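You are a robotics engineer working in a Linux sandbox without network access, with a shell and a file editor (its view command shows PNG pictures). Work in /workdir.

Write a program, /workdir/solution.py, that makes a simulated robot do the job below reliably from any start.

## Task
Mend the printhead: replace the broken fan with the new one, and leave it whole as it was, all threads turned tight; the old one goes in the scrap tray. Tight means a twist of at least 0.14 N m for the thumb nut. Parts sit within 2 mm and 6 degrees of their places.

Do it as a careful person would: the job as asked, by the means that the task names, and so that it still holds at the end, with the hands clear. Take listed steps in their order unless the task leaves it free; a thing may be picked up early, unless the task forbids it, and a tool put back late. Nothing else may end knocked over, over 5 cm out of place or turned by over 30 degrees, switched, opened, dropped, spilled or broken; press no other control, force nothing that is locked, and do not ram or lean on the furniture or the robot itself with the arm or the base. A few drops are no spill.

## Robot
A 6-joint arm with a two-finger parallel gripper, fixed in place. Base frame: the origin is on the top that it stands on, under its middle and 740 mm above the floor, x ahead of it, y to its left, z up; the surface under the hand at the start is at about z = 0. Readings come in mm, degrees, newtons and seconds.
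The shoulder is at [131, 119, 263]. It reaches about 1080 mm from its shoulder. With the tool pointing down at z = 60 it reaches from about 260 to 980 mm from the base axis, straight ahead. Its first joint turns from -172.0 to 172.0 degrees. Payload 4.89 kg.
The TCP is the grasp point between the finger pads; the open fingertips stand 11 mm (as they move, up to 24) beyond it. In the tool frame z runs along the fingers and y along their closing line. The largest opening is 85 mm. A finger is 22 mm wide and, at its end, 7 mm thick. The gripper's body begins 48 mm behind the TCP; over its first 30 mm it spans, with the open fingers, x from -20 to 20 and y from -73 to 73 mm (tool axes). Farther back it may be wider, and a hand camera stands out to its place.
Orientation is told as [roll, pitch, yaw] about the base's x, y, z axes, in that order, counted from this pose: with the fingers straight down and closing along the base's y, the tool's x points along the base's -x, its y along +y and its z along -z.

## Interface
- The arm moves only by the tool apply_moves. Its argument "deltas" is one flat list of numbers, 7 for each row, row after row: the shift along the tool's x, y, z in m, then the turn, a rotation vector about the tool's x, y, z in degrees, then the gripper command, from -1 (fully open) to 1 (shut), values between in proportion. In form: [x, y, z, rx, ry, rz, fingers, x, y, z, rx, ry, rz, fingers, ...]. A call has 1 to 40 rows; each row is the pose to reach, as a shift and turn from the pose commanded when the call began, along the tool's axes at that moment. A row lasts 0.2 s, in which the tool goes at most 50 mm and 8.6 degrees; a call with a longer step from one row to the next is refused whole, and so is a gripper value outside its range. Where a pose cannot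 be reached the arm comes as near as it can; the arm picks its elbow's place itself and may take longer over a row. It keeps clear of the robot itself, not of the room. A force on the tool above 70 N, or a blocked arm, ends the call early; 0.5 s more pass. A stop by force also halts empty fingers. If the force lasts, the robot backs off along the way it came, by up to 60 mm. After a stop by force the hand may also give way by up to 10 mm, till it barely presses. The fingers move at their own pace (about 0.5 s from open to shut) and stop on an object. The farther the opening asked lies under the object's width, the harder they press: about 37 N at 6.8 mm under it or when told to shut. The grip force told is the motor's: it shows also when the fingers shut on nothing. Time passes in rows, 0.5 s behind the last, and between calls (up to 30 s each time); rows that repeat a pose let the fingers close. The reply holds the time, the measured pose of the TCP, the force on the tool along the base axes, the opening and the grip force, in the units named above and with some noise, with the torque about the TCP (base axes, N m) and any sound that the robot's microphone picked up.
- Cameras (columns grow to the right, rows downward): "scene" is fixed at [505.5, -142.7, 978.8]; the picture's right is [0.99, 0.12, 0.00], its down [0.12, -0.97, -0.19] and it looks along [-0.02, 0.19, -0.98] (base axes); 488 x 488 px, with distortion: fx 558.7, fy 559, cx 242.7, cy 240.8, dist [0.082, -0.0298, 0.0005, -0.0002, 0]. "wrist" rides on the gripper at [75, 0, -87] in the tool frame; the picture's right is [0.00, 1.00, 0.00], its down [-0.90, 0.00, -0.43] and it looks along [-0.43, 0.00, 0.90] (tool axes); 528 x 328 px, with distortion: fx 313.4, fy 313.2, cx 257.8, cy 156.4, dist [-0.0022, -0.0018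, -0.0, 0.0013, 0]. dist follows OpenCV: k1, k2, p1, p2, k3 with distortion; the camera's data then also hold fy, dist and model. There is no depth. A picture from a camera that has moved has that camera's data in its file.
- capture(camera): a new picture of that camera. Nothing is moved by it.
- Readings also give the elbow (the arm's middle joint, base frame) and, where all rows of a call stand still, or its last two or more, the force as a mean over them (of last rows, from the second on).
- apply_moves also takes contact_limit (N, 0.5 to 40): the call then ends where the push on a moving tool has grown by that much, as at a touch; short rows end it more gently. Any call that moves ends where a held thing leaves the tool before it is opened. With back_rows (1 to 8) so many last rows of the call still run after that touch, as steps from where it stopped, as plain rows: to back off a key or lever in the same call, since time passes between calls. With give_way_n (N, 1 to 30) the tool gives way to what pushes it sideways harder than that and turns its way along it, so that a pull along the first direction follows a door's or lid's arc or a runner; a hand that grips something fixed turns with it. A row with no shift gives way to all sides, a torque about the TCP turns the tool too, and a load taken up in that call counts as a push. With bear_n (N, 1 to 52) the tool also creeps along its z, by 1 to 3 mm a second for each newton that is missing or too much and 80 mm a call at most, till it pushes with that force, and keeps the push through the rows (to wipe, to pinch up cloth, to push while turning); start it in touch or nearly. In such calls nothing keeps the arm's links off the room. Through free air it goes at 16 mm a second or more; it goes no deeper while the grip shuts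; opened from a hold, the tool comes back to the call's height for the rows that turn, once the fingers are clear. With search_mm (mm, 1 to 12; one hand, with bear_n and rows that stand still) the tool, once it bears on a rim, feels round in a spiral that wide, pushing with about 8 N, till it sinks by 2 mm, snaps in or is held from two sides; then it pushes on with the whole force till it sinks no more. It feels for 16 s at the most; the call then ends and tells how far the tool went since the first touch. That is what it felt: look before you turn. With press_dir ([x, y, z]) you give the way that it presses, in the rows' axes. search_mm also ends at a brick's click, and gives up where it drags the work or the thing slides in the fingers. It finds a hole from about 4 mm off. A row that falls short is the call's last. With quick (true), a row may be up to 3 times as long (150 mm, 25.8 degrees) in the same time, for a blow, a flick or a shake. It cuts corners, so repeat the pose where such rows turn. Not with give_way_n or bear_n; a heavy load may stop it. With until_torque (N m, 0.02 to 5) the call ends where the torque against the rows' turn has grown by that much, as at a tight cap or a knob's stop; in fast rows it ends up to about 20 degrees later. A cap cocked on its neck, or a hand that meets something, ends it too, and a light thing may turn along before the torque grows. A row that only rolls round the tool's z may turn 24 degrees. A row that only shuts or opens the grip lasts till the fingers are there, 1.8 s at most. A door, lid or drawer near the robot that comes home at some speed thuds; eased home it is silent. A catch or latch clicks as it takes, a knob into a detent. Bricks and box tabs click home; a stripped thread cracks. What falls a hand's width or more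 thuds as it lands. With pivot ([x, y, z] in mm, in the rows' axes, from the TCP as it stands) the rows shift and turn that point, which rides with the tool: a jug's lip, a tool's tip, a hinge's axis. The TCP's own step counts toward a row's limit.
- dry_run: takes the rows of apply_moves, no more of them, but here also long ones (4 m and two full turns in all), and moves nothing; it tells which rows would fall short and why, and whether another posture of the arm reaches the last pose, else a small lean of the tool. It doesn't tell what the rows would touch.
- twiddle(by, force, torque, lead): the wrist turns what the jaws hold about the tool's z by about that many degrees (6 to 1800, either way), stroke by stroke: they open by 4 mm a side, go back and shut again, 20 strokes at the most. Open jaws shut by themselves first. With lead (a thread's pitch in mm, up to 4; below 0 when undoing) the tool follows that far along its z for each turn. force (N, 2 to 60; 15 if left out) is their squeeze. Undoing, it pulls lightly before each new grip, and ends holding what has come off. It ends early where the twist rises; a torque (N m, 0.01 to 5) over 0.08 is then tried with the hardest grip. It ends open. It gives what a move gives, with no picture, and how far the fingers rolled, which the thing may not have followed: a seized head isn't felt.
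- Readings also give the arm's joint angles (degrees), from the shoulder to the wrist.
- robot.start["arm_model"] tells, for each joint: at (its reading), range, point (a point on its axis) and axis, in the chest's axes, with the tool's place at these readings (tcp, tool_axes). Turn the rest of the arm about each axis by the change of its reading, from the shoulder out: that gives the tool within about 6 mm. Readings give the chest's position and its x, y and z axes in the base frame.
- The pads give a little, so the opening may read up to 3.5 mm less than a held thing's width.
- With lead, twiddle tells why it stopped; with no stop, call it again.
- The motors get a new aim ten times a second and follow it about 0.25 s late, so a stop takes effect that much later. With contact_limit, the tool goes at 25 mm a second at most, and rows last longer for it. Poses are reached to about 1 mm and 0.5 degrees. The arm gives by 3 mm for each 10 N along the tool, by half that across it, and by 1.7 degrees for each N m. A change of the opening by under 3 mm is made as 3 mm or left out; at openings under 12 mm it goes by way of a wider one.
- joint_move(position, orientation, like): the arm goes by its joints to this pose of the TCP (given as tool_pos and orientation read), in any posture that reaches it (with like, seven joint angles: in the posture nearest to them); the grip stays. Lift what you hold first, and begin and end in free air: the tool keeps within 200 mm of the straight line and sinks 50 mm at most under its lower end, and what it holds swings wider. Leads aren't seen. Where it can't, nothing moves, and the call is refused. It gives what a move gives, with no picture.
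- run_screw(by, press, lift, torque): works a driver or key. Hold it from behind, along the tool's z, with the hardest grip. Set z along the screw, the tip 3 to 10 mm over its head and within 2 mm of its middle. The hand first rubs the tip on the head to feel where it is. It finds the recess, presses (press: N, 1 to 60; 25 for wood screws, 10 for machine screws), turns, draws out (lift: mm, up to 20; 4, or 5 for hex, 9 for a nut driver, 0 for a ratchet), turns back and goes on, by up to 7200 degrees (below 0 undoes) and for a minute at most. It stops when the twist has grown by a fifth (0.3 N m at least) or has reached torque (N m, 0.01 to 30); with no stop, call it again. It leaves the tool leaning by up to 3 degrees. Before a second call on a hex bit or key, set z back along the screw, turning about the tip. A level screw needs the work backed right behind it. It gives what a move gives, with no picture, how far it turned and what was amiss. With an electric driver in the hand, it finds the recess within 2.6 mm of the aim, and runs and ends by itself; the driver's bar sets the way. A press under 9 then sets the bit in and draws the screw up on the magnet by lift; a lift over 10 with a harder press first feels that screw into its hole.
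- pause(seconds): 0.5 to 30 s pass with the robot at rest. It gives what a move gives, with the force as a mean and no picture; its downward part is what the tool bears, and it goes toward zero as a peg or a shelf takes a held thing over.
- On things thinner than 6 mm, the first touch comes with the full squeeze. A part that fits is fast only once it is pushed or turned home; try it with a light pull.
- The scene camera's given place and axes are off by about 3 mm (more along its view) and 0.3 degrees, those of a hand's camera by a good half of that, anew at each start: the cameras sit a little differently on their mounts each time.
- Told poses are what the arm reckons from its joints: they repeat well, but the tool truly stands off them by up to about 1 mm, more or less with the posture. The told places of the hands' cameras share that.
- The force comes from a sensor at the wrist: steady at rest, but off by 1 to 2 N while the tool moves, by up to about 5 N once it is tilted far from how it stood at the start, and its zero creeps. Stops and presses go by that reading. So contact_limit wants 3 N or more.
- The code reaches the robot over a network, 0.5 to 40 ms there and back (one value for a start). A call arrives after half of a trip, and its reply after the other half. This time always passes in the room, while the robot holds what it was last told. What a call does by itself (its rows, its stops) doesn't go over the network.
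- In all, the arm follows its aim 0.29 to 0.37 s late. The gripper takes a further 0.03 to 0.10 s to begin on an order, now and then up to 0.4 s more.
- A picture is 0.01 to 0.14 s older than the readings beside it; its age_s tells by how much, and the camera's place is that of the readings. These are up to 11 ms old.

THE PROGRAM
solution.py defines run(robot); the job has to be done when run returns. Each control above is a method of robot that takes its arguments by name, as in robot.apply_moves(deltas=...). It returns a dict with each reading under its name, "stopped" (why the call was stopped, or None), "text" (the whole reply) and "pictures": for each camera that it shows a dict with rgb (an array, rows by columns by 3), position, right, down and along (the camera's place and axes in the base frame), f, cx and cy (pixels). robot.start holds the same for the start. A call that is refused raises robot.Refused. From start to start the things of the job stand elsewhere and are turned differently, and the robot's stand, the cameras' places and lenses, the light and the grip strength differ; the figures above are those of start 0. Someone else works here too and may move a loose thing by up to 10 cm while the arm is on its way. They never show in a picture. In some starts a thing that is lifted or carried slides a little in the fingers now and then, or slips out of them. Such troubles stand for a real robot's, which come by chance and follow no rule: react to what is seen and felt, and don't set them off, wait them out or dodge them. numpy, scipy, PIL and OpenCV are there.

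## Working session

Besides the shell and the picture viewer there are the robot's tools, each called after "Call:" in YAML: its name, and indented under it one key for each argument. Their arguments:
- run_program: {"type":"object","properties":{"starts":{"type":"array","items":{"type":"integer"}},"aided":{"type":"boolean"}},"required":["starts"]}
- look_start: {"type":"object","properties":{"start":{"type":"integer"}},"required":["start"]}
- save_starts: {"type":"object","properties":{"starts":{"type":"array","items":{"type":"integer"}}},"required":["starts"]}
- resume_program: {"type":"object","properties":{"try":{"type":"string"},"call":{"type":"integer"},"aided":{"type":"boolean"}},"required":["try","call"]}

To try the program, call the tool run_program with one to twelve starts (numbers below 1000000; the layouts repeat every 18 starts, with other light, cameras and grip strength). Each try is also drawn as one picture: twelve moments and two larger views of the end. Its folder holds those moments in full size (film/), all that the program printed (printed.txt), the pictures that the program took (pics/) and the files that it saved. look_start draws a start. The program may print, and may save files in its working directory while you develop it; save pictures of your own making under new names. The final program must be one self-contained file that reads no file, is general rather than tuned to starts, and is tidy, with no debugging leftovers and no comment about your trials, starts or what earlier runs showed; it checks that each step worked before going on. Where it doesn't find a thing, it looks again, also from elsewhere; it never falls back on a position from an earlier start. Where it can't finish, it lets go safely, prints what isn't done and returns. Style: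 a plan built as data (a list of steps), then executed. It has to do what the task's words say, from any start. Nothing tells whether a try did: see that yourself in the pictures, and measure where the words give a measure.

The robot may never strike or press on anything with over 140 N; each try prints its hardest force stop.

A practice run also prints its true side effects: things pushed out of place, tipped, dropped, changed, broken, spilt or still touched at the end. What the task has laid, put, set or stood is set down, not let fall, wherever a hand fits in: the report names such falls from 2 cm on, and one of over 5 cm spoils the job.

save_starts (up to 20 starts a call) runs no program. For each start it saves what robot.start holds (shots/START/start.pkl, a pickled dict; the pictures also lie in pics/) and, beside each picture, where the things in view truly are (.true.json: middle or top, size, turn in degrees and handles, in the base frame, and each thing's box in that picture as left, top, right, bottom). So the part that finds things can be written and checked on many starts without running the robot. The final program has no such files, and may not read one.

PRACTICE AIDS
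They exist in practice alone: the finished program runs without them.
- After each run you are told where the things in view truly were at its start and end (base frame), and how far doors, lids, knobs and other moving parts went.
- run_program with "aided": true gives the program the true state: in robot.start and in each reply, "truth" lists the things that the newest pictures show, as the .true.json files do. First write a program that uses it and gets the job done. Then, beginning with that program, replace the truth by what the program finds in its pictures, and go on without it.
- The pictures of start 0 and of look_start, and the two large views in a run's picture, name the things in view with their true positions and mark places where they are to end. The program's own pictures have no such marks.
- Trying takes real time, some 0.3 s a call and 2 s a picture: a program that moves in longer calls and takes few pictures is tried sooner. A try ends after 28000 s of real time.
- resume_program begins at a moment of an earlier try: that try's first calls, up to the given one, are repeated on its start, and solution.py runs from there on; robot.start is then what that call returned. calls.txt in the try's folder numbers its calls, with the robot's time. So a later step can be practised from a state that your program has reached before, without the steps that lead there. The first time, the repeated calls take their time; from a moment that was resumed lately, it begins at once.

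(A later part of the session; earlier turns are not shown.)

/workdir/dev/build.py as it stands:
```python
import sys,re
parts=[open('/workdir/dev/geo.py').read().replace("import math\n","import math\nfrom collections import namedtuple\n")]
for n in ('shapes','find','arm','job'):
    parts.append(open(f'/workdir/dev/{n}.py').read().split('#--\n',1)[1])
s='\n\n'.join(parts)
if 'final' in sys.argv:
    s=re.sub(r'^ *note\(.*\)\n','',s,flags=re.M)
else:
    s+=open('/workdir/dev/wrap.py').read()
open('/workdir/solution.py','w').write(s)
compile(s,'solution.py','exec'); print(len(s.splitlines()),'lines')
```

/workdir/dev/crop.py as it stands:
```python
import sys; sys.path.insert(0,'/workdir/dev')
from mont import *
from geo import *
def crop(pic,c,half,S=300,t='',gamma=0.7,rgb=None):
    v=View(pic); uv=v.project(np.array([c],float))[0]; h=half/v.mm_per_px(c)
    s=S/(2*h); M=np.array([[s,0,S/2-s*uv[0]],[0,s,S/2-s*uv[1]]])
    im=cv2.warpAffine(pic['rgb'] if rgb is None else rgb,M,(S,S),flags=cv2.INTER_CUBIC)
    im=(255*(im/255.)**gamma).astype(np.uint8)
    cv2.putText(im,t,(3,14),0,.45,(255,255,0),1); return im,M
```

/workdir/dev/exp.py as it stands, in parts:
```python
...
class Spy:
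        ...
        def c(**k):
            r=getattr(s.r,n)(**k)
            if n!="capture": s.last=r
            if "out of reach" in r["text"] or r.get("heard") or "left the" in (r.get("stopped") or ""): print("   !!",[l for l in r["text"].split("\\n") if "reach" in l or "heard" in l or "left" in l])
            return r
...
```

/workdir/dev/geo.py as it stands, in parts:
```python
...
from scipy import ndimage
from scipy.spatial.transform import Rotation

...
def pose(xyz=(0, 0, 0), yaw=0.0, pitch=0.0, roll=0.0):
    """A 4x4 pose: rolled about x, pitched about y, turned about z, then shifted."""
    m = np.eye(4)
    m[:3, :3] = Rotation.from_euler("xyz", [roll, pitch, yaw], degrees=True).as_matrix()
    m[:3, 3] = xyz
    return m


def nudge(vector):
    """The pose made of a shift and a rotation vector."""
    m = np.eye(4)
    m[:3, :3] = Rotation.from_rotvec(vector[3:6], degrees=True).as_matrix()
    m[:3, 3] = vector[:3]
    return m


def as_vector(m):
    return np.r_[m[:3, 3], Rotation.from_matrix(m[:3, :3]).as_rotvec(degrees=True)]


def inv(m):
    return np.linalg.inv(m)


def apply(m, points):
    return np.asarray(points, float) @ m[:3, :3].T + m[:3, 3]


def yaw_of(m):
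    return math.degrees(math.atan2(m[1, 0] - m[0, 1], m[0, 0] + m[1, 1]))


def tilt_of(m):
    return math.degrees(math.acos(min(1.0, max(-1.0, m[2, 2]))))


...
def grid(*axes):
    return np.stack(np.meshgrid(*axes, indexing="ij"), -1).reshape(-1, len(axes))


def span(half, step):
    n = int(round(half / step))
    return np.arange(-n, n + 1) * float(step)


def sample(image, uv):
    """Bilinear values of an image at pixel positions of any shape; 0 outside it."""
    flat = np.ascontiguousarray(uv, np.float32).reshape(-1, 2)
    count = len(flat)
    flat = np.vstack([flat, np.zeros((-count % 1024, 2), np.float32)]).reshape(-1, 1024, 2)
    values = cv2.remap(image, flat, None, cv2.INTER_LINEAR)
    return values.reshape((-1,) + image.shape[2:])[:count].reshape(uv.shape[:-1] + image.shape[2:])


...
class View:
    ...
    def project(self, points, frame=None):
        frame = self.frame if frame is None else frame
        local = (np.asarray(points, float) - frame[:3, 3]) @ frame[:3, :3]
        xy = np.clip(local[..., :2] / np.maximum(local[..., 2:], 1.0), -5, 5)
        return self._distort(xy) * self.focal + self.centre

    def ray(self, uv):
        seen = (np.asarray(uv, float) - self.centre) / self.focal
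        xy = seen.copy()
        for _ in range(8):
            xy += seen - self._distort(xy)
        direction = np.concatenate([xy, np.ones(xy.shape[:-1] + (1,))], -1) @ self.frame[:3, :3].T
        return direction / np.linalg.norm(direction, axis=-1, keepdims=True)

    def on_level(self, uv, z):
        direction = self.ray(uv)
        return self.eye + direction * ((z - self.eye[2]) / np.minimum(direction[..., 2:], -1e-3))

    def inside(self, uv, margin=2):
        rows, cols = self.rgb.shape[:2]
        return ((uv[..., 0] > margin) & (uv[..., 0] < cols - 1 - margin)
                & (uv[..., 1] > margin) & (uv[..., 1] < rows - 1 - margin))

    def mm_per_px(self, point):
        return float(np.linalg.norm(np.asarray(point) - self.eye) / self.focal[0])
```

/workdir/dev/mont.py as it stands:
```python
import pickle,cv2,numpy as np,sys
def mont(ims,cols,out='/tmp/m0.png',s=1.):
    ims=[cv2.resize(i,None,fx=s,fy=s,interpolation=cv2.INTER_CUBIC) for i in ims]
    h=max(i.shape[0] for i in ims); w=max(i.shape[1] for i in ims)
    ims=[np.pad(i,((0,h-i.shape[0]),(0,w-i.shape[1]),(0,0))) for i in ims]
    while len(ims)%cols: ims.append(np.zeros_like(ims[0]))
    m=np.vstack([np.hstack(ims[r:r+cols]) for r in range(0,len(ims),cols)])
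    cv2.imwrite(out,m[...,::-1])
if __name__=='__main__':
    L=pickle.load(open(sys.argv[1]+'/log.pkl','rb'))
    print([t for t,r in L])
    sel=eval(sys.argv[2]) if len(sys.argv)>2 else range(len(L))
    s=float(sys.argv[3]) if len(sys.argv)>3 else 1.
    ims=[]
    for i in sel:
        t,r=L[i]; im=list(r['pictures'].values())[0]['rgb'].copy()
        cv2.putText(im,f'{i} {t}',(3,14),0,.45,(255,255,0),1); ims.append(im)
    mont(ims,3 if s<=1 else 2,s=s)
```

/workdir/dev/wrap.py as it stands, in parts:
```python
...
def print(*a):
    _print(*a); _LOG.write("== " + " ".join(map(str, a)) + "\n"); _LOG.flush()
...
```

```bash
cd /workdir; mkdir -p dev/v1 && cp dev/{geo,shapes,find,arm,job,wrap}.py dev/v1/ && python3 - <<'E'
s=open('dev/geo.py').read()
a=s.index('def nudge(vector):'); b=s.index('def as_vector')
s=s[:a]+'''def nudge(vector):
    """The pose made of a shift and a rotation vector; also many at once."""
    vector = np.asarray(vector, float)
    flat = vector.reshape(-1, 6)
    m = np.tile(np.eye(4), (len(flat), 1, 1))
    m[:, :3, :3] = Rotation.from_rotvec(flat[:, 3:], degrees=True).as_matrix()
    m[:, :3, 3] = flat[:, :3]
    return m.reshape(vector.shape[:-1] + (4, 4))


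def nudged(m, vector, axes=np.eye(4)):
    """Pose m shifted, and turned about its own middle, along the axes of another pose."""
    pivot = axes.copy()
    pivot[:3, 3] = m[:3, 3]
    return pivot @ nudge(vector) @ inv(pivot) @ m


'''+s[b:]
s=s.replace('''    return np.asarray(points, float) @ m[:3, :3].T + m[:3, 3]
''','''    """Points carried by a pose, or by each of many."""
    shift = m[:3, 3] if m.ndim == 2 else m[:, None, :3, 3]
    return np.asarray(points, float) @ np.swapaxes(m[..., :3, :3], -1, -2) + shift


def unit(vectors):
    return vectors / (np.linalg.norm(vectors, axis=-1, keepdims=True) + 1e-9)
''')
s=s.replace('''        return direction / np.linalg.norm(direction, axis=-1, keepdims=True)
''','''        return unit(direction)
''')
s=s.replace("from scipy.spatial.transform","from scipy.spatial import ConvexHull\nfrom scipy.spatial.transform")
s=s.replace('''def sample(image''','''def ring(radius, z=0.0, count=24, middle=(0, 0)):
    turn = np.linspace(0, 2 * np.pi, count, endpoint=False)
    return np.column_stack([middle[0] + radius * np.cos(turn), middle[1] + radius * np.sin(turn), np.full(count, z)])


def disc(radius):
    size = 2 * max(1, int(round(radius))) + 1
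    return cv2.getStructuringElement(cv2.MORPH_ELLIPSE, (size, size))


def sample(image''')
open('dev/geo.py','w').write(s)
E
cat > dev/shapes.py <<'E'
from geo import *
#--
# ---------------------------------------------------------------- shapes
# A part's frame lies in its middle, z towards the face that is on top in the printhead.
# The head's frame lies on the bench under the stack, with x towards the duct's spout.

HOLES = [(20, 20), (-20, -20), (20, -20), (-20, 20)]
STUDS = HOLES[:2]
STUD_TOP = 91.0
ROUND, SHARP, BORE, RIM, HUB, BAR = range(6)

# For each edge point: its direction, the normals of the two faces that meet there, the way out and its sort.
Edges = namedtuple("Edges", "points along left right out sort")


def pick(edges, keep):
    return Edges(*(column[keep] for column in edges))


def joined(many):
    return Edges(*map(np.concatenate, zip(*many)))


def carried(m, edges):
    return Edges(apply(m, edges.points), *(column @ m[:3, :3].T for column in edges[1:5]), edges.sort)


def hull_edges(hull, pitch):
    rows = []
    for face, (corners, neighbours) in enumerate(zip(hull.simplices, hull.neighbors)):
        for k, other in enumerate(neighbours):
            left, right = hull.equations[[face, other], :3]
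            if other > face and left @ right < 0.9999:
                a, b = hull.points[np.delete(corners, k)]
                count = max(1, round(np.linalg.norm(b - a) / pitch))
                rows += [(a + (b - a) * (n + 0.5) / count, unit(b - a), left, right, unit(left + right),
                          SHARP if left @ right < 0.75 else ROUND) for n in range(count)]
    return Edges(*map(np.array, zip(*rows)))


def circle(radius, z, sort, middle=(0, 0), count=12):
    """A round mark on a face."""
    out, face = ring(1, count=count), np.tile((0, 0, np.sign(z)), (count, 1))
    return Edges(ring(radius, z, count, middle), np.cross(face, out), face, face, out, np.full(count, sort))


def slab(half_x, half_y, half_z, rounding):
    corner = ring(rounding, count=12)[:4, :2] + (half_x - rounding, half_y - rounding)
    return np.array([(sx * x, sy * y, sz * half_z) for x, y in corner for sx, sy, sz in grid(*[(1, -1)] * 3)])


class Shape:
    """Convex lumps, given by their corners, with marks on their faces."""

    def __init__(self, lumps, marks, pitch=2.2):
        self.lumps, self.marks = lumps, joined(marks)
        self.corners = np.vstack(lumps)
        hulls = [ConvexHull(lump) for lump in lumps]
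        self.planes = [hull.equations for hull in hulls]
        edges = joined([hull_edges(hull, pitch) for hull in hulls] + [self.marks])
        touching = sum((edges.points @ planes[:, :3].T + planes[:, 3]).max(1) < 0.1 for planes in self.planes)
        self.edges = pick(edges, touching < 2)

    def foot(self, m):
        return apply(m, self.corners)[..., 2].min(-1)

    def seen_from(self, eye):
        """The edges that an eye at this place of the shape's frame sees, and which of them bound the shape."""
        sight = unit(eye - self.edges.points)
        seen, bounding = facing(self.edges, sight)
        for planes in self.planes:
            height = self.edges.points @ planes[:, :3].T + planes[:, 3]
            rate = sight @ planes[:, :3].T + 1e-9
            enter = np.where(rate < 0, -height / rate, 0).max(1)
            leave = np.where(rate > 0, -height / rate, np.inf).min(1)
            seen &= (height.max(1) < 0.1) | (leave < enter)
        return pick(self.edges, seen), bounding[seen]


def facing(edges, sight):
    left, right = (sight * edges.left).sum(-1), (sight * edges.right).sum(-1)
    bounding = ((left > 0) != (right > 0)) & (edges.sort <= SHARP)
    least = np.where(edges.sort == SHARP, 0.0, np.where(edges.sort == BAR, 0.6, 0.35))
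    return np.where(edges.sort == ROUND, bounding, np.maximum(left, right) > least), bounding


def plate_marks(half_z, opening):
    return [mark for z in (half_z, -half_z) for mark in
            [circle(2.5, z, BORE, hole) for hole in HOLES] + [circle(opening, z, RIM, count=48)]]


def guard_shape():
    marks = joined(plate_marks(4.5, 16.5))
    on_bar = (np.abs(np.abs(marks.points[:, 1:2]) - BAR_PLACES) < 2.0).any(1) & (marks.points[:, 2] > 0)
    x, y, side = grid(span(6, 2), np.r_[BAR_PLACES, -BAR_PLACES], (1, -1)).T
    up, ahead = np.tile((0.0, 0, 1), (len(x), 1)), np.tile((1.0, 0, 0), (len(x), 1))
    bars = Edges(np.column_stack([x, y + side, 0 * x + 3.5]), ahead, up, -up,
                 np.cross(up, ahead) * side[:, None], np.full(len(x), BAR))
    return Shape([slab(25, 25, 4.5, 3)], [pick(marks, ~(on_bar & (marks.sort == RIM))), bars])


BAR_PLACES = np.array([3.6, 10.8])
SPOUT = np.array([(x, y, z) for x, z in ((26.95, 7), (33, 7), (46, -7), (26.95, -7)) for y in (16, -16)], float)
NUT = Shape([np.vstack([ring(radius, z, 36) for z in ends]) for radius, ends in ((10.9, (7.5, -2.5)), (5, (-2.5, -7.5)))],
            [circle(2.4, z, BORE) for z in (7.5, -7.5)], pitch=1.6)
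GUARD = guard_shape()
DUCT = Shape([slab(27, 27, 7, 3), SPOUT], plate_marks(7, 16.5))
FAN = Shape([slab(25, 25, 7.5, 3.5)], plate_marks(7.5, 23) + [circle(8.7, 7.5, HUB, count=28)])
TRAY = Shape([grid((55, -55), (60, -60), (15, -15))], [circle(1, 15, HUB, count=1)], pitch=5)

# colour: its body's; label: that of the sticker on its top; area: the patch it makes in a picture (mm2);
# width: across the grip; period: the turn after which it is the same; seat: its middle's height in the head.
Kind = namedtuple("Kind", "shape colour label area width height period seat")
KINDS = {
    "nut": Kind(NUT, "brass", None, (150, 1300), 22, 15, 15, 91.5),
    "guard": Kind(GUARD, "white", None, (350, 5000), 50, 9, 180, 79.5),
    "duct": Kind(DUCT, "teal", None, (600, 7000), 54, 14, 360, 68.0),
    "old fan": Kind(FAN, "tan", "red", (600, 5500), 50, 15, 90, 53.5),
    "new fan": Kind(FAN, "black", "green", (600, 6500), 50, 15, 90, 53.5),
    "tray": Kind(TRAY, "red", None, (4000, 26000), 110, 30, 180, 0.0),
}
FLIP = pose(roll=180)


def kind(name):
    return KINDS["nut" if name.startswith("nut") else name]


def head_top():
    """The guard and both nuts as one shape, in the head's frame."""
    parts = [(GUARD, pose((0, 0, kind("guard").seat)))] + [(NUT, pose((*stud, kind("nut").seat))) for stud in STUDS]
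    return Shape([apply(m, lump) for shape, m in parts for lump in shape.lumps],
                 [carried(m, shape.marks) for shape, m in parts])
E
cat > dev/find.py <<'E'
from shapes import *
#--
# ---------------------------------------------------------------- colours

class Look(View):
    """A picture with masks of its colours, judged against the bench, its commonest plain grey."""

    def __init__(self, picture, mount=np.eye(4), hidden=()):
        super().__init__(picture, mount)
        soft = cv2.GaussianBlur(self.rgb, (0, 0), 1.3) + 8
        level = np.log(soft)
        steep = np.sqrt(sum((cv2.Sobel(level, cv2.CV_32F, *axis, ksize=3) / 8) ** 2
                            for axis in ((1, 0), (0, 1))).max(2))
        grey = soft.mean(2)
        dull = (steep < 0.02) & (np.ptp(soft, axis=2) < 0.38 * grey) & (grey > 65) & (grey < 205)
        bench = np.median(soft[dull] if dull.sum() > 500 else soft.reshape(-1, 3), axis=0)
        r, g, b = np.moveaxis((self.smooth + 8) / bench, 2, 0)
        light = (r + g + b) / 3
        tint = (np.maximum(np.maximum(r, g), b) - np.minimum(np.minimum(r, g), b)) / light
        self.clear = np.ones(grey.shape, np.uint8)
        for lump in hidden:
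            cv2.fillConvexPoly(self.clear, cv2.convexHull(self.project(lump).astype(np.int32)), 0)
        masks = {
            "brass": (b < 0.68 * g) & (r > 1.05 * g) & (r < 1.9 * g),
            "teal": (g > 1.4 * r) & (b > 0.76 * g) & (b < 1.15 * g),
            "green": (g > 1.3 * r) & (b < 0.74 * g) & (g > 0.6),
            "red": (r > 1.9 * g) & (r > 1.9 * b),
            "white": (light > min(1.4, 235 / bench.mean())) & (tint < 0.35),
            "black": (light < 0.5) & (tint < 0.45),
            "tan": (r > 1.1 * b) & (r < 1.6 * b) & (r < 1.25 * g) & (g > b) & (light < 1.45),
            "bench": (light > 0.55) & (light < 1.4) & (tint < 0.16) & (steep < 0.035),
        }
        self.masks = {colour: mask * self.clear for colour, mask in masks.items()}
        self.masks["paper"] = self._paper()

    def _paper(self):
        """Where large white sheets are, with all that is drawn on them."""
        white = cv2.morphologyEx(self.masks["white"], cv2.MORPH_CLOSE, disc(2))
        white = cv2.morphologyEx(white, cv2.MORPH_OPEN, disc(2))
        paper = np.zeros_like(white)
        for contour in cv2.findContours(white, cv2.RETR_EXTERNAL, cv2.CHAIN_APPROX_SIMPLE)[0]:
            hull = cv2.convexHull(contour)
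            corners = self.on_level(hull[:, 0].astype(float), 100.0)[:, :2]
            if cv2.contourArea(corners.astype(np.float32)) > 6000:
                cv2.fillConvexPoly(paper, hull, 1)
        return paper

    def shows(self, uv, margin=2):
        return self.inside(uv, margin) & (sample(self.clear, uv) > 0)

    def share(self, colour, points):
        """Which part of these points of the base frame shows this colour."""
        uv = self.project(points)
        uv = uv[self.shows(uv)]
        return float(sample(self.masks[colour], uv).mean()) if len(uv) else 0.0

    def body(self, own):
        """Where things of this kind's colours are, with their holes filled."""
        mask = self.masks[own.colour] | self.masks[own.label or own.colour]
        mask = cv2.morphologyEx(cv2.morphologyEx(mask, cv2.MORPH_CLOSE, disc(1)), cv2.MORPH_OPEN, disc(1))
        return ndimage.binary_fill_holes(mask).astype(np.uint8)

    def blobs(self, mask, z, least, most):
        """Middles, on level z, of the patches of a mask whose area (mm2) is in this range."""
        _, _, stats, middles = cv2.connectedComponentsWithStats(mask)
        found = []
        for pixels, uv in zip(stats[1:, cv2.CC_STAT_AREA], middles[1:]):
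            if pixels < 8:
                continue
            here, right, below = self.on_level(uv + [(0, 0), (1, 0), (0, 1)], z)
            if least < pixels * abs(np.cross(right - here, below - here)[2]) < most:
                found.append(here)
        return found


def guess_heads(look):
    """Rough poses of what looks like the whole printhead, the likeliest first."""
    nuts = look.blobs(cv2.morphologyEx(look.masks["brass"], cv2.MORPH_CLOSE, disc(1)), 96, 120, 1300)
    top, around = grid(span(24, 4), span(24, 4), [84.0]), ring(95, 20, 60)
    ranked = []
    for a in nuts:
        for b in nuts:
            gap = np.linalg.norm(a - b)
            if not 46 < gap < 68:
                continue
            head = pose((*(a + b)[:2] / 2, 0), math.degrees(math.atan2(*(a - b)[1::-1])) - 45)
            white = look.share("white", apply(head, top))
            paper = max(look.share(colour, apply(head, around)) for colour in ("paper", "white"))
            score = min(white, 0.4) + 0.6 * spout_share(look, head) - 2 * paper - abs(gap - 56.6) / 40
            if white > 0.15 and score > 0:
                ranked.append((score, head))
    return [head for _, head in sorted(ranked, key=lambda entry: -entry[0])]


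def spout_share(look, head):
    return look.share("teal", apply(head, grid([30, 34, 38], span(12, 4), [71.0])))


# ---------------------------------------------------------------- fitting shapes to pictures

def in_picture(look, edges, m, frame):
    """Pixels of edges at pose m (or at many), and the outward unit normals there."""
    to_camera = inv(frame) @ m
    sight = edges.points - inv(to_camera)[..., None, :3, 3]
    across = np.cross(edges.along, sight)
    across *= np.sign((across * edges.out).sum(-1, keepdims=True))
    normals = unit(across @ np.swapaxes(to_camera[..., :2, :3], -1, -2))
    return look.project(apply(m, edges.points), frame), normals


def find_edges(look, uv, normals, reach):
    """For each pixel the likeliest edge along its normal: how far off it lies, and a weight."""
    steps = span(reach + 1, 0.5)
    across = np.column_stack([normals[:, 1], -normals[:, 0]])
    line = uv[:, None] + steps[:, None] * normals[:, None]
    profile = sum(sample(look.smooth, line + k * across[:, None]) for k in (-0.8, 0, 0.8)) / 3
    slope = np.sqrt(((profile[:, 2:] - profile[:, :-2]) ** 2).mean(2))
    before, here, after = slope[:, :-2], slope[:, 1:-1], slope[:, 2:]
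    steps = steps[2:-2]
    merit = np.where((here >= before) & (here > after), np.sqrt(here) * np.exp(-(steps / reach) ** 2), 0)
    best = (np.arange(len(uv)), merit.argmax(1))
    bend = np.minimum(before[best] - 2 * here[best] + after[best], -1e-6)
    offset = steps[best[1]] + np.clip(0.25 * (before[best] - after[best]) / bend, -0.5, 0.5)
    return offset, here[best] ** 2 / (here[best] ** 2 + 3.5 ** 2) * (merit[best] > 0)


def fit_edges(looks, shape, place, spread, reaches):
    """Least squares of a shape's edges against pictures.

    `place(x)` gives the shape's pose and a correction of the camera for the unknowns x, whose
    prior is zero with the given spread. Each sort of edge may also seem a little wider or
    narrower, as blur and glare make it. Returns x and the share of edge points that fit.
    """
    count, sorts = len(spread), BAR + 1
    prior = np.r_[np.asarray(spread, float) ** -2, np.full(sorts, 0.15 ** -2)]
    x, share = np.zeros(count), 0.0
    for reach in reaches:
        m, mount = place(x)
        varied = [place(x + 0.01 * step) for step in np.eye(count)]
        rows, offsets, weights = [], [], []
        for look in looks:
            edges, bounding = shape.seen_from(apply(inv(m), look.eye))
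            uv, normals = in_picture(look, edges, m, look.frame @ mount)
            moved = [look.project(apply(other, edges.points), look.frame @ shift) for other, shift in varied]
            slopes = np.column_stack([((p - uv) * normals).sum(1) / 0.01 for p in moved])
            offset, weight = find_edges(look, uv, normals, reach)
            shown = look.shows(uv, reach + 3)
            rows.append(np.hstack([slopes, np.eye(sorts)[np.where(bounding, ROUND, edges.sort)]])[shown])
            offsets.append(offset[shown])
            weights.append(weight[shown])
        matrix, offsets, weights = map(np.concatenate, (rows, offsets, weights))
        change = np.zeros(len(prior))
        for scale in (reach, reach / 2, reach / 4, reach / 4):
            trust = weights / (1 + ((offsets - matrix @ change) / scale) ** 2) ** 2 / 0.5 ** 2
            pull = matrix.T @ (trust * offsets)
            pull[:count] -= prior[:count] * x
            change = np.linalg.solve(matrix.T @ (trust[:, None] * matrix) + np.diag(prior), pull)
        x = x + change[:count]
        fitting = np.minimum(1, 1.5 * weights) * (np.abs(offsets - matrix @ change) < 0.8)
        share = float(fitting.sum() / max(len(fitting), 50 * len(looks)))
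    return x, share


def calibrate(looks, head):
    """The camera's true seat on its mount, and the head's pose, from looks all round the head."""
    x, share = fit_edges(looks, head_top(), lambda x: (head @ nudge(x[:6]), nudge(x[6:])),
                         (5, 5, 0.05, 0.1, 0.1, 5, 3, 3, 3, 0.3, 0.3, 0.3), (6, 5, 4, 3, 2, 2, 1.5, 1.5))
    return inv(looks[0].told) @ looks[0].frame @ nudge(x[6:]), head @ nudge(x[:6]), share


def colour_merit(looks, own, m):
    """How well (0 to 1) the colours agree with a thing at pose m: its body, and the side its label is on."""
    bodies, labels = [], []
    for look in looks:
        eye = apply(inv(m), look.eye)
        edges, bounding = own.shape.seen_from(eye)
        bodies.append(look.share(own.colour, apply(m, (edges.points - 1.8 * edges.out)[bounding])))
        face = unit(eye)[2]
        if own.label and abs(face) > 0.3:
            label = look.share(own.label, apply(m, ring(4.5, math.copysign(own.height / 2, face))))
            labels.append(label if face > 0 else 1 - label)
    return min(1.0, 0.3 + 1.4 * np.mean(bodies)) * min(1.0, 0.4 + 0.8 * np.mean(labels or [1.0]))


def refine(looks, own, guess, spread, axes=np.eye(4)):
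    """The pose near a guess at which a thing fits the pictures, and its merit (0 to 1)."""
    x, share = fit_edges(looks, own.shape, lambda x: (nudged(guess, x, axes), np.eye(4)), spread, (4, 3, 2, 2, 1.5))
    m = nudged(guess, x, axes)
    return m, share * colour_merit(looks, own, m)


class Rater:
    """Rates many poses of a thing at once, by blurred edges and by where its colour ends."""

    def __init__(self, looks, own, near, blur):
        self.looks, self.fields = looks, []
        self.edges = pick(own.shape.edges, slice(None, None, 3))
        for look in looks:
            pixels = max(0.7, blur / look.mm_per_px(near))
            soft = cv2.GaussianBlur(look.rgb, (0, 0), 1.0)
            gx, gy = (cv2.Sobel(soft, cv2.CV_32F, *axis, ksize=3) / 8 for axis in ((1, 0), (0, 1)))
            strength = (gx * gx + gy * gy).mean(2, keepdims=True)
            lie = np.dstack([(gx * gx - gy * gy).mean(2), (2 * gx * gy).mean(2)]) / np.sqrt(strength * (strength + 100) + 1e-6)
            body = look.body(own).astype(np.float32)
            ends = np.dstack([cv2.Sobel(body, cv2.CV_32F, *axis, ksize=3) / -8 for axis in ((1, 0), (0, 1))])
            field = np.dstack([lie, 3 * ends]) * cv2.erode(look.clear, disc(1))[..., None]
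            self.fields.append(pixels * cv2.GaussianBlur(field, (0, 0), pixels))

    def __call__(self, poses):
        if len(poses) > 1500:
            return np.concatenate([self(some) for some in np.array_split(poses, len(poses) // 1000 + 1)])
        total = 0
        for look, field in zip(self.looks, self.fields):
            seen, bounding = facing(self.edges, unit(apply(inv(poses), look.eye[None]) - self.edges.points))
            uv, normals = in_picture(look, self.edges, poses, look.frame)
            (a, b, c, d), (x, y) = np.moveaxis(sample(field, uv), 2, 0), np.moveaxis(normals, 2, 0)
            total += ((a * (x * x - y * y) + b * 2 * x * y) * seen).sum(1) / (seen.sum(1) + 5)
            total += ((c * x + d * y) * bounding).sum(1) / (bounding.sum(1) + 5)
        return total


def best_fit(looks, own, seeds, spread, axes=np.eye(4), tries=3, blur=1.0):
    """The best fitting pose, and its merit, from many seeds that each may be off by the spread."""
    chance = np.random.default_rng(0)
    near = seeds[:, :3, 3].mean(0)
    rate = Rater(looks, own, near, blur)
    chosen = []
    for m in seeds[np.argsort(-rate(seeds))[:600]]:
        if len(chosen) < 3 * tries and all(np.abs(m[:3, 3] - other[:3, 3]).max() > 5 or m[:3, 2] @ other[:3, 2] < 0.9
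                                           or abs(m[:3, 0] @ other[:3, 0]) < 0.9 for other in chosen):
            chosen.append(m)
    for scale in (0.7, 0.5, 0.35, 0.25, 0.15):
        if scale == 0.35 and blur > 1:
            rate = Rater(looks, own, near, 1.0)
        noise = np.vstack([np.zeros(6), chance.normal(size=(60, 6)) * spread * scale])
        swarms = np.array([nudged(m, noise, axes) for m in chosen])
        scores = rate(swarms.reshape(-1, 4, 4)).reshape(len(chosen), -1)
        chosen = swarms[np.arange(len(chosen)), scores.argmax(1)]
    best = chosen[np.argsort(-scores.max(1))[:tries]]
    return max((refine(looks, own, m, spread, axes) for m in best), key=lambda fit: fit[1])


def fit_any_way(looks, own, near, level):
    """The pose, and its merit, of a thing that lies in any attitude within about 45 mm of a point."""
    places = grid(near[0] + span(45, 3), near[1] + span(45, 3), level + np.arange(6.0, 112, 3))
    density = 1
    for look in looks:
        sigma = 0.3 * own.width / look.mm_per_px(near)
        density = density * (0.1 + sample(cv2.GaussianBlur(look.body(own).astype(np.float32), (0, 0), sigma), look.project(places)))
    middle = places[density.argmax()]
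    chance = np.random.default_rng(0)
    count = {15: 1500, 90: 4000}.get(own.period, 7000)
    seeds = nudge(np.column_stack([middle + chance.normal(size=(count, 3)) * own.width / 14,
                                   Rotation.random(count, 0).as_rotvec(degrees=True)]))
    flat = np.array([pose(yaw=yaw) @ side for yaw in range(0, own.period, 8) for side in (np.eye(4), FLIP)])
    seeds[:count // 4, :3, :3] = flat[chance.integers(len(flat), size=count // 4), :3, :3]
    seeds[:, 2, 3] += np.maximum(0, level - own.shape.foot(seeds))
    m, merit = best_fit(looks, own, seeds, (4, 4, 4, 10, 10, 10), tries=5, blur=own.width / 20)
    twins = [m @ pose(yaw=yaw) @ side for yaw in ((0, 90) if own.period == 180 else (0,)) for side in (np.eye(4), FLIP)]
    return max((refine(looks, own, twin, (3, 3, 3, 5, 5, 5)) for twin in twins), key=lambda fit: fit[1])
E
sed -i 's/^import math$/import math\nfrom collections import namedtuple/' dev/geo.py
sed -i 's/.replace("import math\\n","import math\\nfrom collections import namedtuple\\n")//' dev/build.py
cat > dev/t3.py <<'E'
import sys,time; sys.path.insert(0,'/workdir/dev')
from crop import *
from find import *
np.set_printoptions(precision=2,suppress=True,linewidth=200)
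N={'broken fan':'old fan','fan guard':'guard','thumb nut':'nut','fan duct':'duct','new fan':'new fan'}
def overlay(pic,look,own,m,half,S=300,t=''):
    im,M=crop(pic,m[:3,3],half,S,t)
    e,b=own.shape.seen_from(apply(inv(m),look.eye)); uv=look.project(apply(m,e.points))@M[:,:2].T+M[:,2]
    for p,bb in zip(uv,b): cv2.circle(im,tuple(np.round(p*8).astype(int)),8,(255,0,255) if bb else (0,80,255),-1,cv2.LINE_AA,3)
    return im
if __name__=='__main__':
    mount=nudge([0.22,0.24,-2.26,0.03,0.09,0.07]); ims=[]
    for run in ('010','012'):
        L=pickle.load(open(f'/workdir/runs/{run}_start0/log.pkl','rb')); i=0
        while i<len(L):
            t,r=L[i]
            if t.split()[-1] not in('up','side','over'): i+=1; continue
            n=t.rsplit(' ',1)[0]; own=kind(N[n]); pics=[L[k][1]['pictures']['wrist'] for k in range(i,i+4)]
            looks=[Look(p,mount) for p in pics]; near=np.r_[r['reading']['tool_pos'][:2],10]
            T=min((x for x in r['truth'] if x['name']==n),key=lambda x:np.linalg.norm(x['centre']-near))
            t0=time.time(); m,merit=fit_any_way(looks,own,near,-0.28)
            tw=refine(looks,own,m@FLIP,(3,3,3,5,5,5))[1]
            print(t,m[:3,3],f'yaw {yaw_of(m):.1f} tilt {tilt_of(m):.1f} foot {own.shape.foot(m):.1f} merit {merit:.2f} twin {tw:.2f}',T['centre'],T['yaw'],T['tilt'],f'{time.time()-t0:.1f}s')
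            ims+= [overlay(pics[k],looks[k],own,m,own.width*0.9,t=t) for k in (1,2)]
            i+=4
    mont(ims,4,s=1)
E
python3 dev/t3.py
```

```text
broken fan up [549.86 -69.04   7.31] yaw 0.1 tilt 0.3 foot -0.3 merit 0.89 twin 0.37 [551.0, -69.0, 8.0] 0.0 0 2.1s
broken fan side [ 524.   -118.41    7.16] yaw -91.0 tilt 0.2 foot -0.4 merit 0.81 twin 0.34 [525.0, -118.0, 8.0] -1.0 0 2.0s
broken fan over [522.97 -99.79  25.22] yaw -89.2 tilt 90.2 foot 0.1 merit 0.86 twin 0.34 [524.0, -100.0, 25.0] 1.0 90 1.9s
fan guard up [459.13 -70.19   4.34] yaw 0.0 tilt 0.4 foot -0.4 merit 0.88 twin 0.84 [460.0, -71.0, 5.0] 0.0 0 2.5s
fan guard side [459.27 -59.86  25.04] yaw 90.4 tilt 89.9 foot 0.0 merit 0.81 twin 0.80 [460.0, -60.0, 25.0] 0.0 90 2.3s
fan guard over [458.21 -58.83   4.32] yaw 0.4 tilt 0.3 foot -0.3 merit 0.87 twin 0.85 [459.0, -59.0, 5.0] 0.0 180 2.4s
thumb nut up [381.21 -69.55   7.11] yaw 179.8 tilt 1.1 foot -0.5 merit 0.92 twin 0.54 [382.0, -70.0, 8.0] 2.0 0 1.4s
thumb nut side [379.   -60.73  10.78] yaw 70.5 tilt 90.4 foot -0.2 merit 0.80 twin 0.37 [380.0, -62.0, 11.0] 2.0 90 1.4s
thumb nut over [376.98 -56.9    7.06] yaw 49.5 tilt 179.9 foot -0.5 merit 0.77 twin 0.38 [377.0, -58.0, 8.0] -9.0 180 1.4s
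fan duct up [ 688.88 -130.88    6.93] yaw 59.1 tilt 179.6 foot -0.3 merit 0.87 twin 0.86 [690.0, -140.0, 7.0] -90.0 0 2.6s
fan duct side [ 689.13 -135.96   27.17] yaw -89.3 tilt 89.9 foot 0.1 merit 0.78 twin 0.71 [690.0, -135.0, 37.0] -89.0 90 2.6s
fan duct over [ 688.58 -142.89    7.21] yaw -113.9 tilt 179.7 foot 0.0 merit 0.89 twin 0.81 [690.0, -133.0, 7.0] 90.0 180 2.6s
```

View /tmp/m0.png

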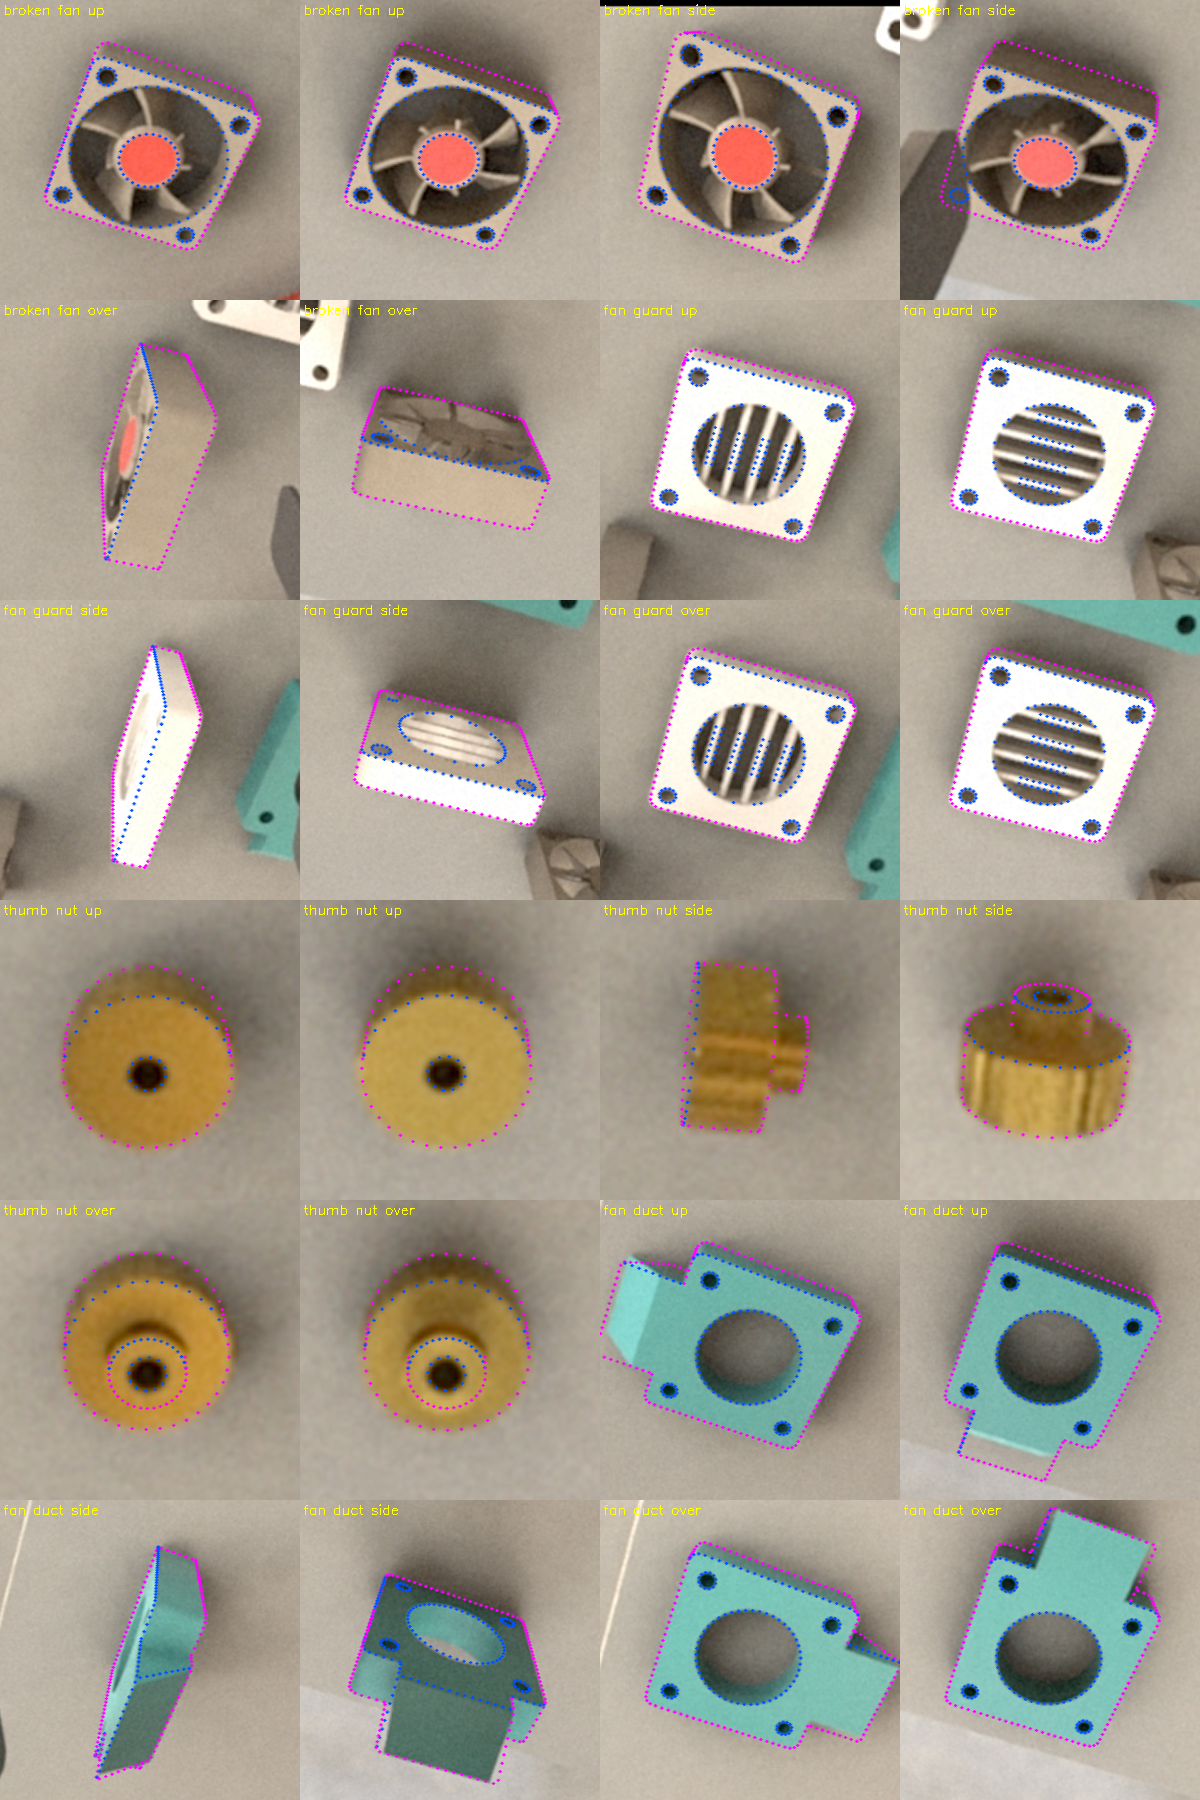

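```bash
cd /workdir; cat > /tmp/a.py <<'E'
import sys; sys.path.insert(0,'/workdir/dev')
from t3 import *
mount=nudge([0.22,0.24,-2.26,0.03,0.09,0.07])
L=pickle.load(open('runs/010_start0/log.pkl','rb'))
def rect(look,m,z,half=22,s=7,c=(0,0)):
    g=grid(c[1]+span(half,1/s)[::-1],c[0]+span(half,1/s))[:,::-1]; n=int(len(g)**.5)
    return sample(look.rgb,look.project(apply(m,np.column_stack([g,np.full(len(g),z)])))).reshape(n,n,3).astype(np.uint8)
ims=[]
for i0,m in ((22,pose((459.13,-70.19,4.34),0)),(38,pose((458.21,-58.83,4.32),0.4))):
    for k in range(4):
        lk=Look(L[i0+k][1]['pictures']['wrist'],mount); e=apply(inv(m),lk.eye)
        im=rect(lk,m,4.5).copy(); cv2.putText(im,str(e.round()),(3,14),0,.45,(255,0,0),1); ims.append(im)
        ys=span(16,.1); prof=sample(lk.rgb,lk.project(apply(m,grid(span(4,1),ys,[4.5])))).mean(-1).reshape(-1,len(ys)).mean(0)
        th=(prof.max()+prof.min())/2; cr=np.where(np.diff((prof>th)*1))[0]; print(i0,e.round(),ys[cr].round(1))
L=pickle.load(open('runs/012_start0/log.pkl','rb'))
for i0,m in ((2,pose((688.88,-130.88,6.93),-90)),(18,pose((688.58,-142.89,7.21),90))):
    for k in range(4):
        lk=Look(L[i0+k][1]['pictures']['wrist'],mount); m2,_=refine([lk],kind('duct'),m@(FLIP if i0==18 else np.eye(4)),(1,1,.3,.3,.3,2)); m2=m2@(FLIP if i0==18 else np.eye(4)); e=apply(inv(m2),lk.eye)
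        im=rect(lk,m2,7,c=(35,0)).copy(); cv2.putText(im,str(e.round()),(3,14),0,.45,(255,0,0),1)
        for x in range(15,56,5): cv2.line(im,(int((x-13)*7),150),(int((x-13)*7),158+6*(x%10==0)),(255,0,0),1)
        for y in range(-20,21,5): cv2.line(im,(120,int((22-y)*7)),(128,int((22-y)*7)),(255,0,0),1)
        ims.append(im)
mont(ims,4)
E
python3 /tmp/a.py
```

```text
22 [ 18. -74. 159.] [-13.3 -11.   -7.2  -3.7  -0.1   3.6   6.9  10.9  14.2]
22 [-74. -20. 159.] [-12.3 -10.3  -5.5  -3.    1.6   4.3   9.   11.4  15.8]
22 [-20.  71. 160.] [-11.3  -9.1  -4.1  -1.9   3.2   5.4  10.4  12.6]
22 [ 73.  19. 159.] [-11.5  -9.4  -4.5  -2.2   2.9   5.   10.1  12.2]
38 [ 21. -75. 159.] [-13.2 -11.   -7.3  -3.7  -0.2   3.6   6.7  10.8  13.5]
38 [-73. -23. 159.] [-12.5 -10.4  -5.6  -3.2   1.6   4.1   8.7  11.3  14.8]
38 [-21.  72. 159.] [-11.1  -8.9  -3.9  -1.8   3.3   5.5  10.5  12.7]
38 [ 74.  20. 159.] [-11.5  -9.5  -4.3  -2.2   2.9   5.1  10.1  12.2]
```

View /tmp/m0.png

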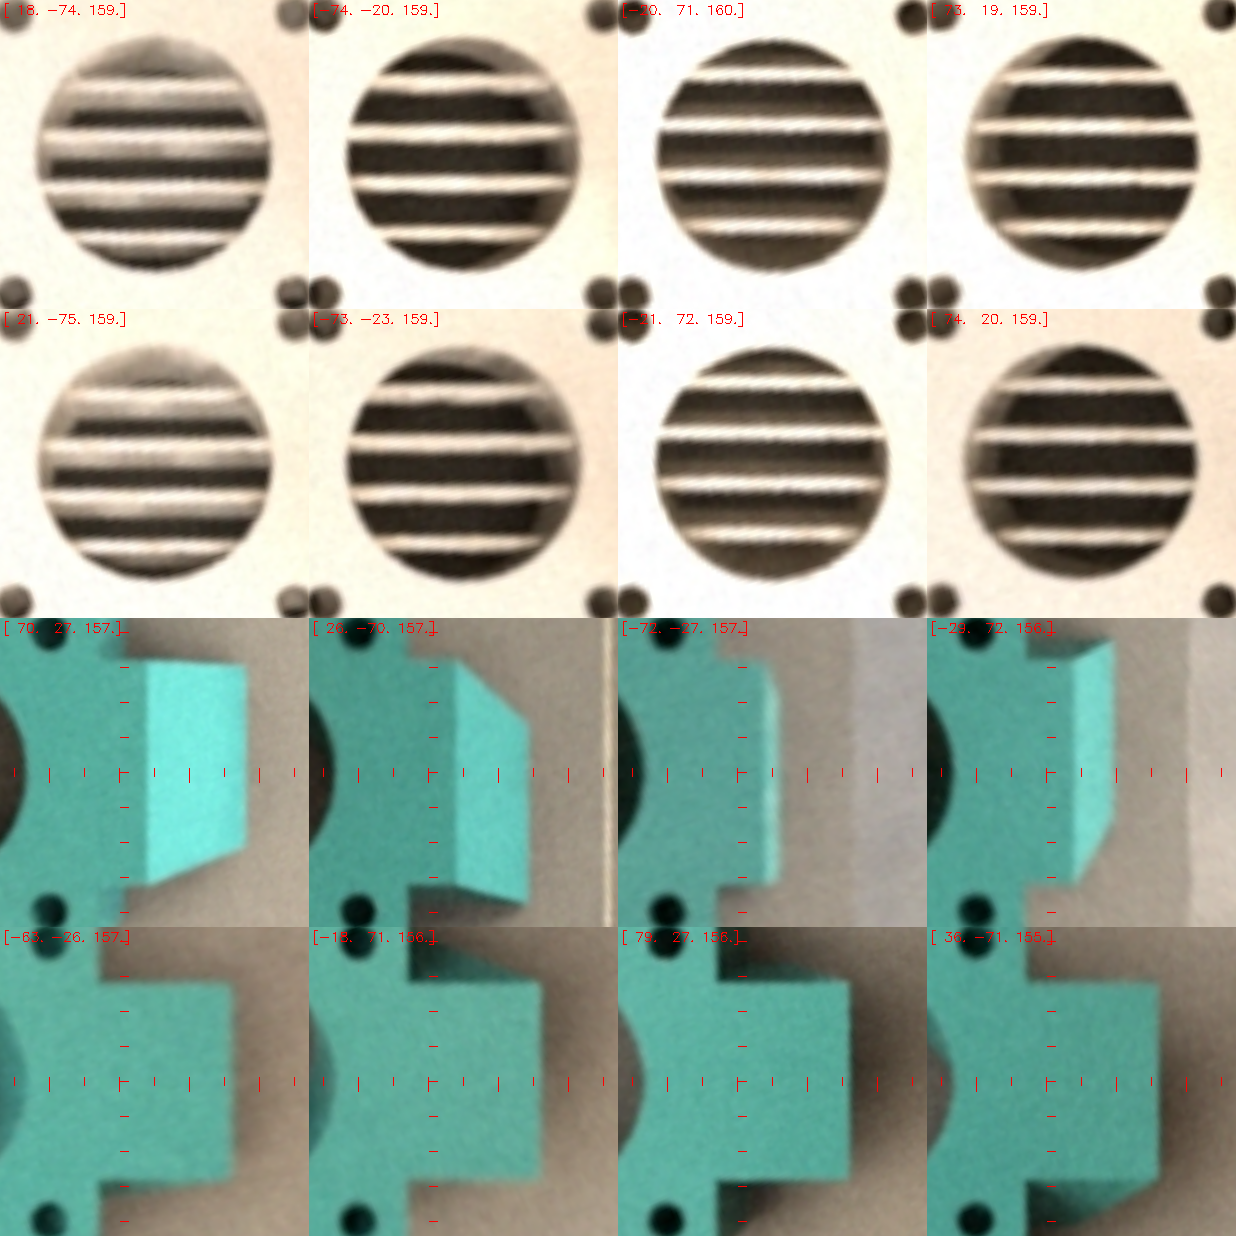

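```bash
cd /workdir; python3 - <<'E'
s=open('dev/shapes.py').read()
a=s.index('def guard_shape'); b=s.index('NUT = Shape')
s=s[:a]+'''def guard_bars():
    x, y, side, face = grid(span(7.5, 2.5), (-10.87, -3.63, 3.63, 10.87), (1, -1), (1, -1)).T
    ahead, aside, up = (np.outer(factor, axis) for factor, axis in zip((1 + 0 * x, side, face), np.eye(3)))
    return Edges(np.column_stack([x, y + 1.05 * side, 3 * face]), ahead, up, up, aside, np.full(len(x), BAR))


SPOUT = grid([0], (1, -1)) 
'''.replace("SPOUT = grid([0], (1, -1)) \n","SPOUT = np.array([(x, side * y, z) for x, y, z in ((26.95, 16, 7), (34, 16, 7), (46, 14, -7), (26.95, 14, -7))\n                  for side in (1, -1)])\n")+s[b:]
s=s.replace("GUARD = guard_shape()","GUARD = Shape([slab(25, 25, 4.5, 3)], plate_marks(4.5, 16.5) + [guard_bars()])")
s=s.replace("""    least = np.where(edges.sort == SHARP, 0.0, np.where(edges.sort == BAR, 0.6, 0.35))
""","""    least = np.where(edges.sort == SHARP, 0.0, 0.35)
""")
open('dev/shapes.py','w').write(s)
E
python3 dev/t3.py
```

```text
broken fan up [549.86 -69.04   7.31] yaw 0.1 tilt 0.3 foot -0.3 merit 0.89 twin 0.37 [551.0, -69.0, 8.0] 0.0 0 2.0s
broken fan side [ 524.   -118.41    7.16] yaw -91.0 tilt 0.2 foot -0.4 merit 0.81 twin 0.34 [525.0, -118.0, 8.0] -1.0 0 2.0s
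broken fan over [522.97 -99.79  25.22] yaw -89.2 tilt 90.2 foot 0.1 merit 0.86 twin 0.34 [524.0, -100.0, 25.0] 1.0 90 2.0s
fan guard up [459.13 -70.23   4.39] yaw -43.3 tilt 179.6 foot -0.3 merit 0.93 twin 0.93 [460.0, -71.0, 5.0] 0.0 0 2.8s
fan guard side [459.27 -59.85  25.06] yaw 0.4 tilt 90.1 foot 0.0 merit 0.78 twin 0.78 [460.0, -60.0, 25.0] 0.0 90 2.7s
fan guard over [458.21 -58.84   4.33] yaw -179.6 tilt 0.3 foot -0.3 merit 0.93 twin 0.93 [459.0, -59.0, 5.0] 0.0 180 2.6s
thumb nut up [381.21 -69.55   7.11] yaw 179.8 tilt 1.1 foot -0.5 merit 0.92 twin 0.54 [382.0, -70.0, 8.0] 2.0 0 1.3s
thumb nut side [379.   -60.73  10.78] yaw 70.5 tilt 90.4 foot -0.2 merit 0.80 twin 0.37 [380.0, -62.0, 11.0] 2.0 90 1.3s
thumb nut over [376.98 -56.9    7.06] yaw 49.5 tilt 179.9 foot -0.5 merit 0.77 twin 0.38 [377.0, -58.0, 8.0] -9.0 180 1.5s
fan duct up [ 688.88 -130.87    6.92] yaw -90.1 tilt 0.3 foot -0.4 merit 0.97 twin 0.84 [690.0, -140.0, 7.0] -90.0 0 2.7s
fan duct side [ 689.12 -135.99   27.21] yaw -89.4 tilt 89.8 foot 0.2 merit 0.92 twin 0.69 [690.0, -135.0, 37.0] -89.0 90 2.5s
fan duct over [ 688.58 -142.89    7.21] yaw -109.1 tilt 179.7 foot 0.0 merit 0.97 twin 0.81 [690.0, -133.0, 7.0] 90.0 180 2.5s
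```

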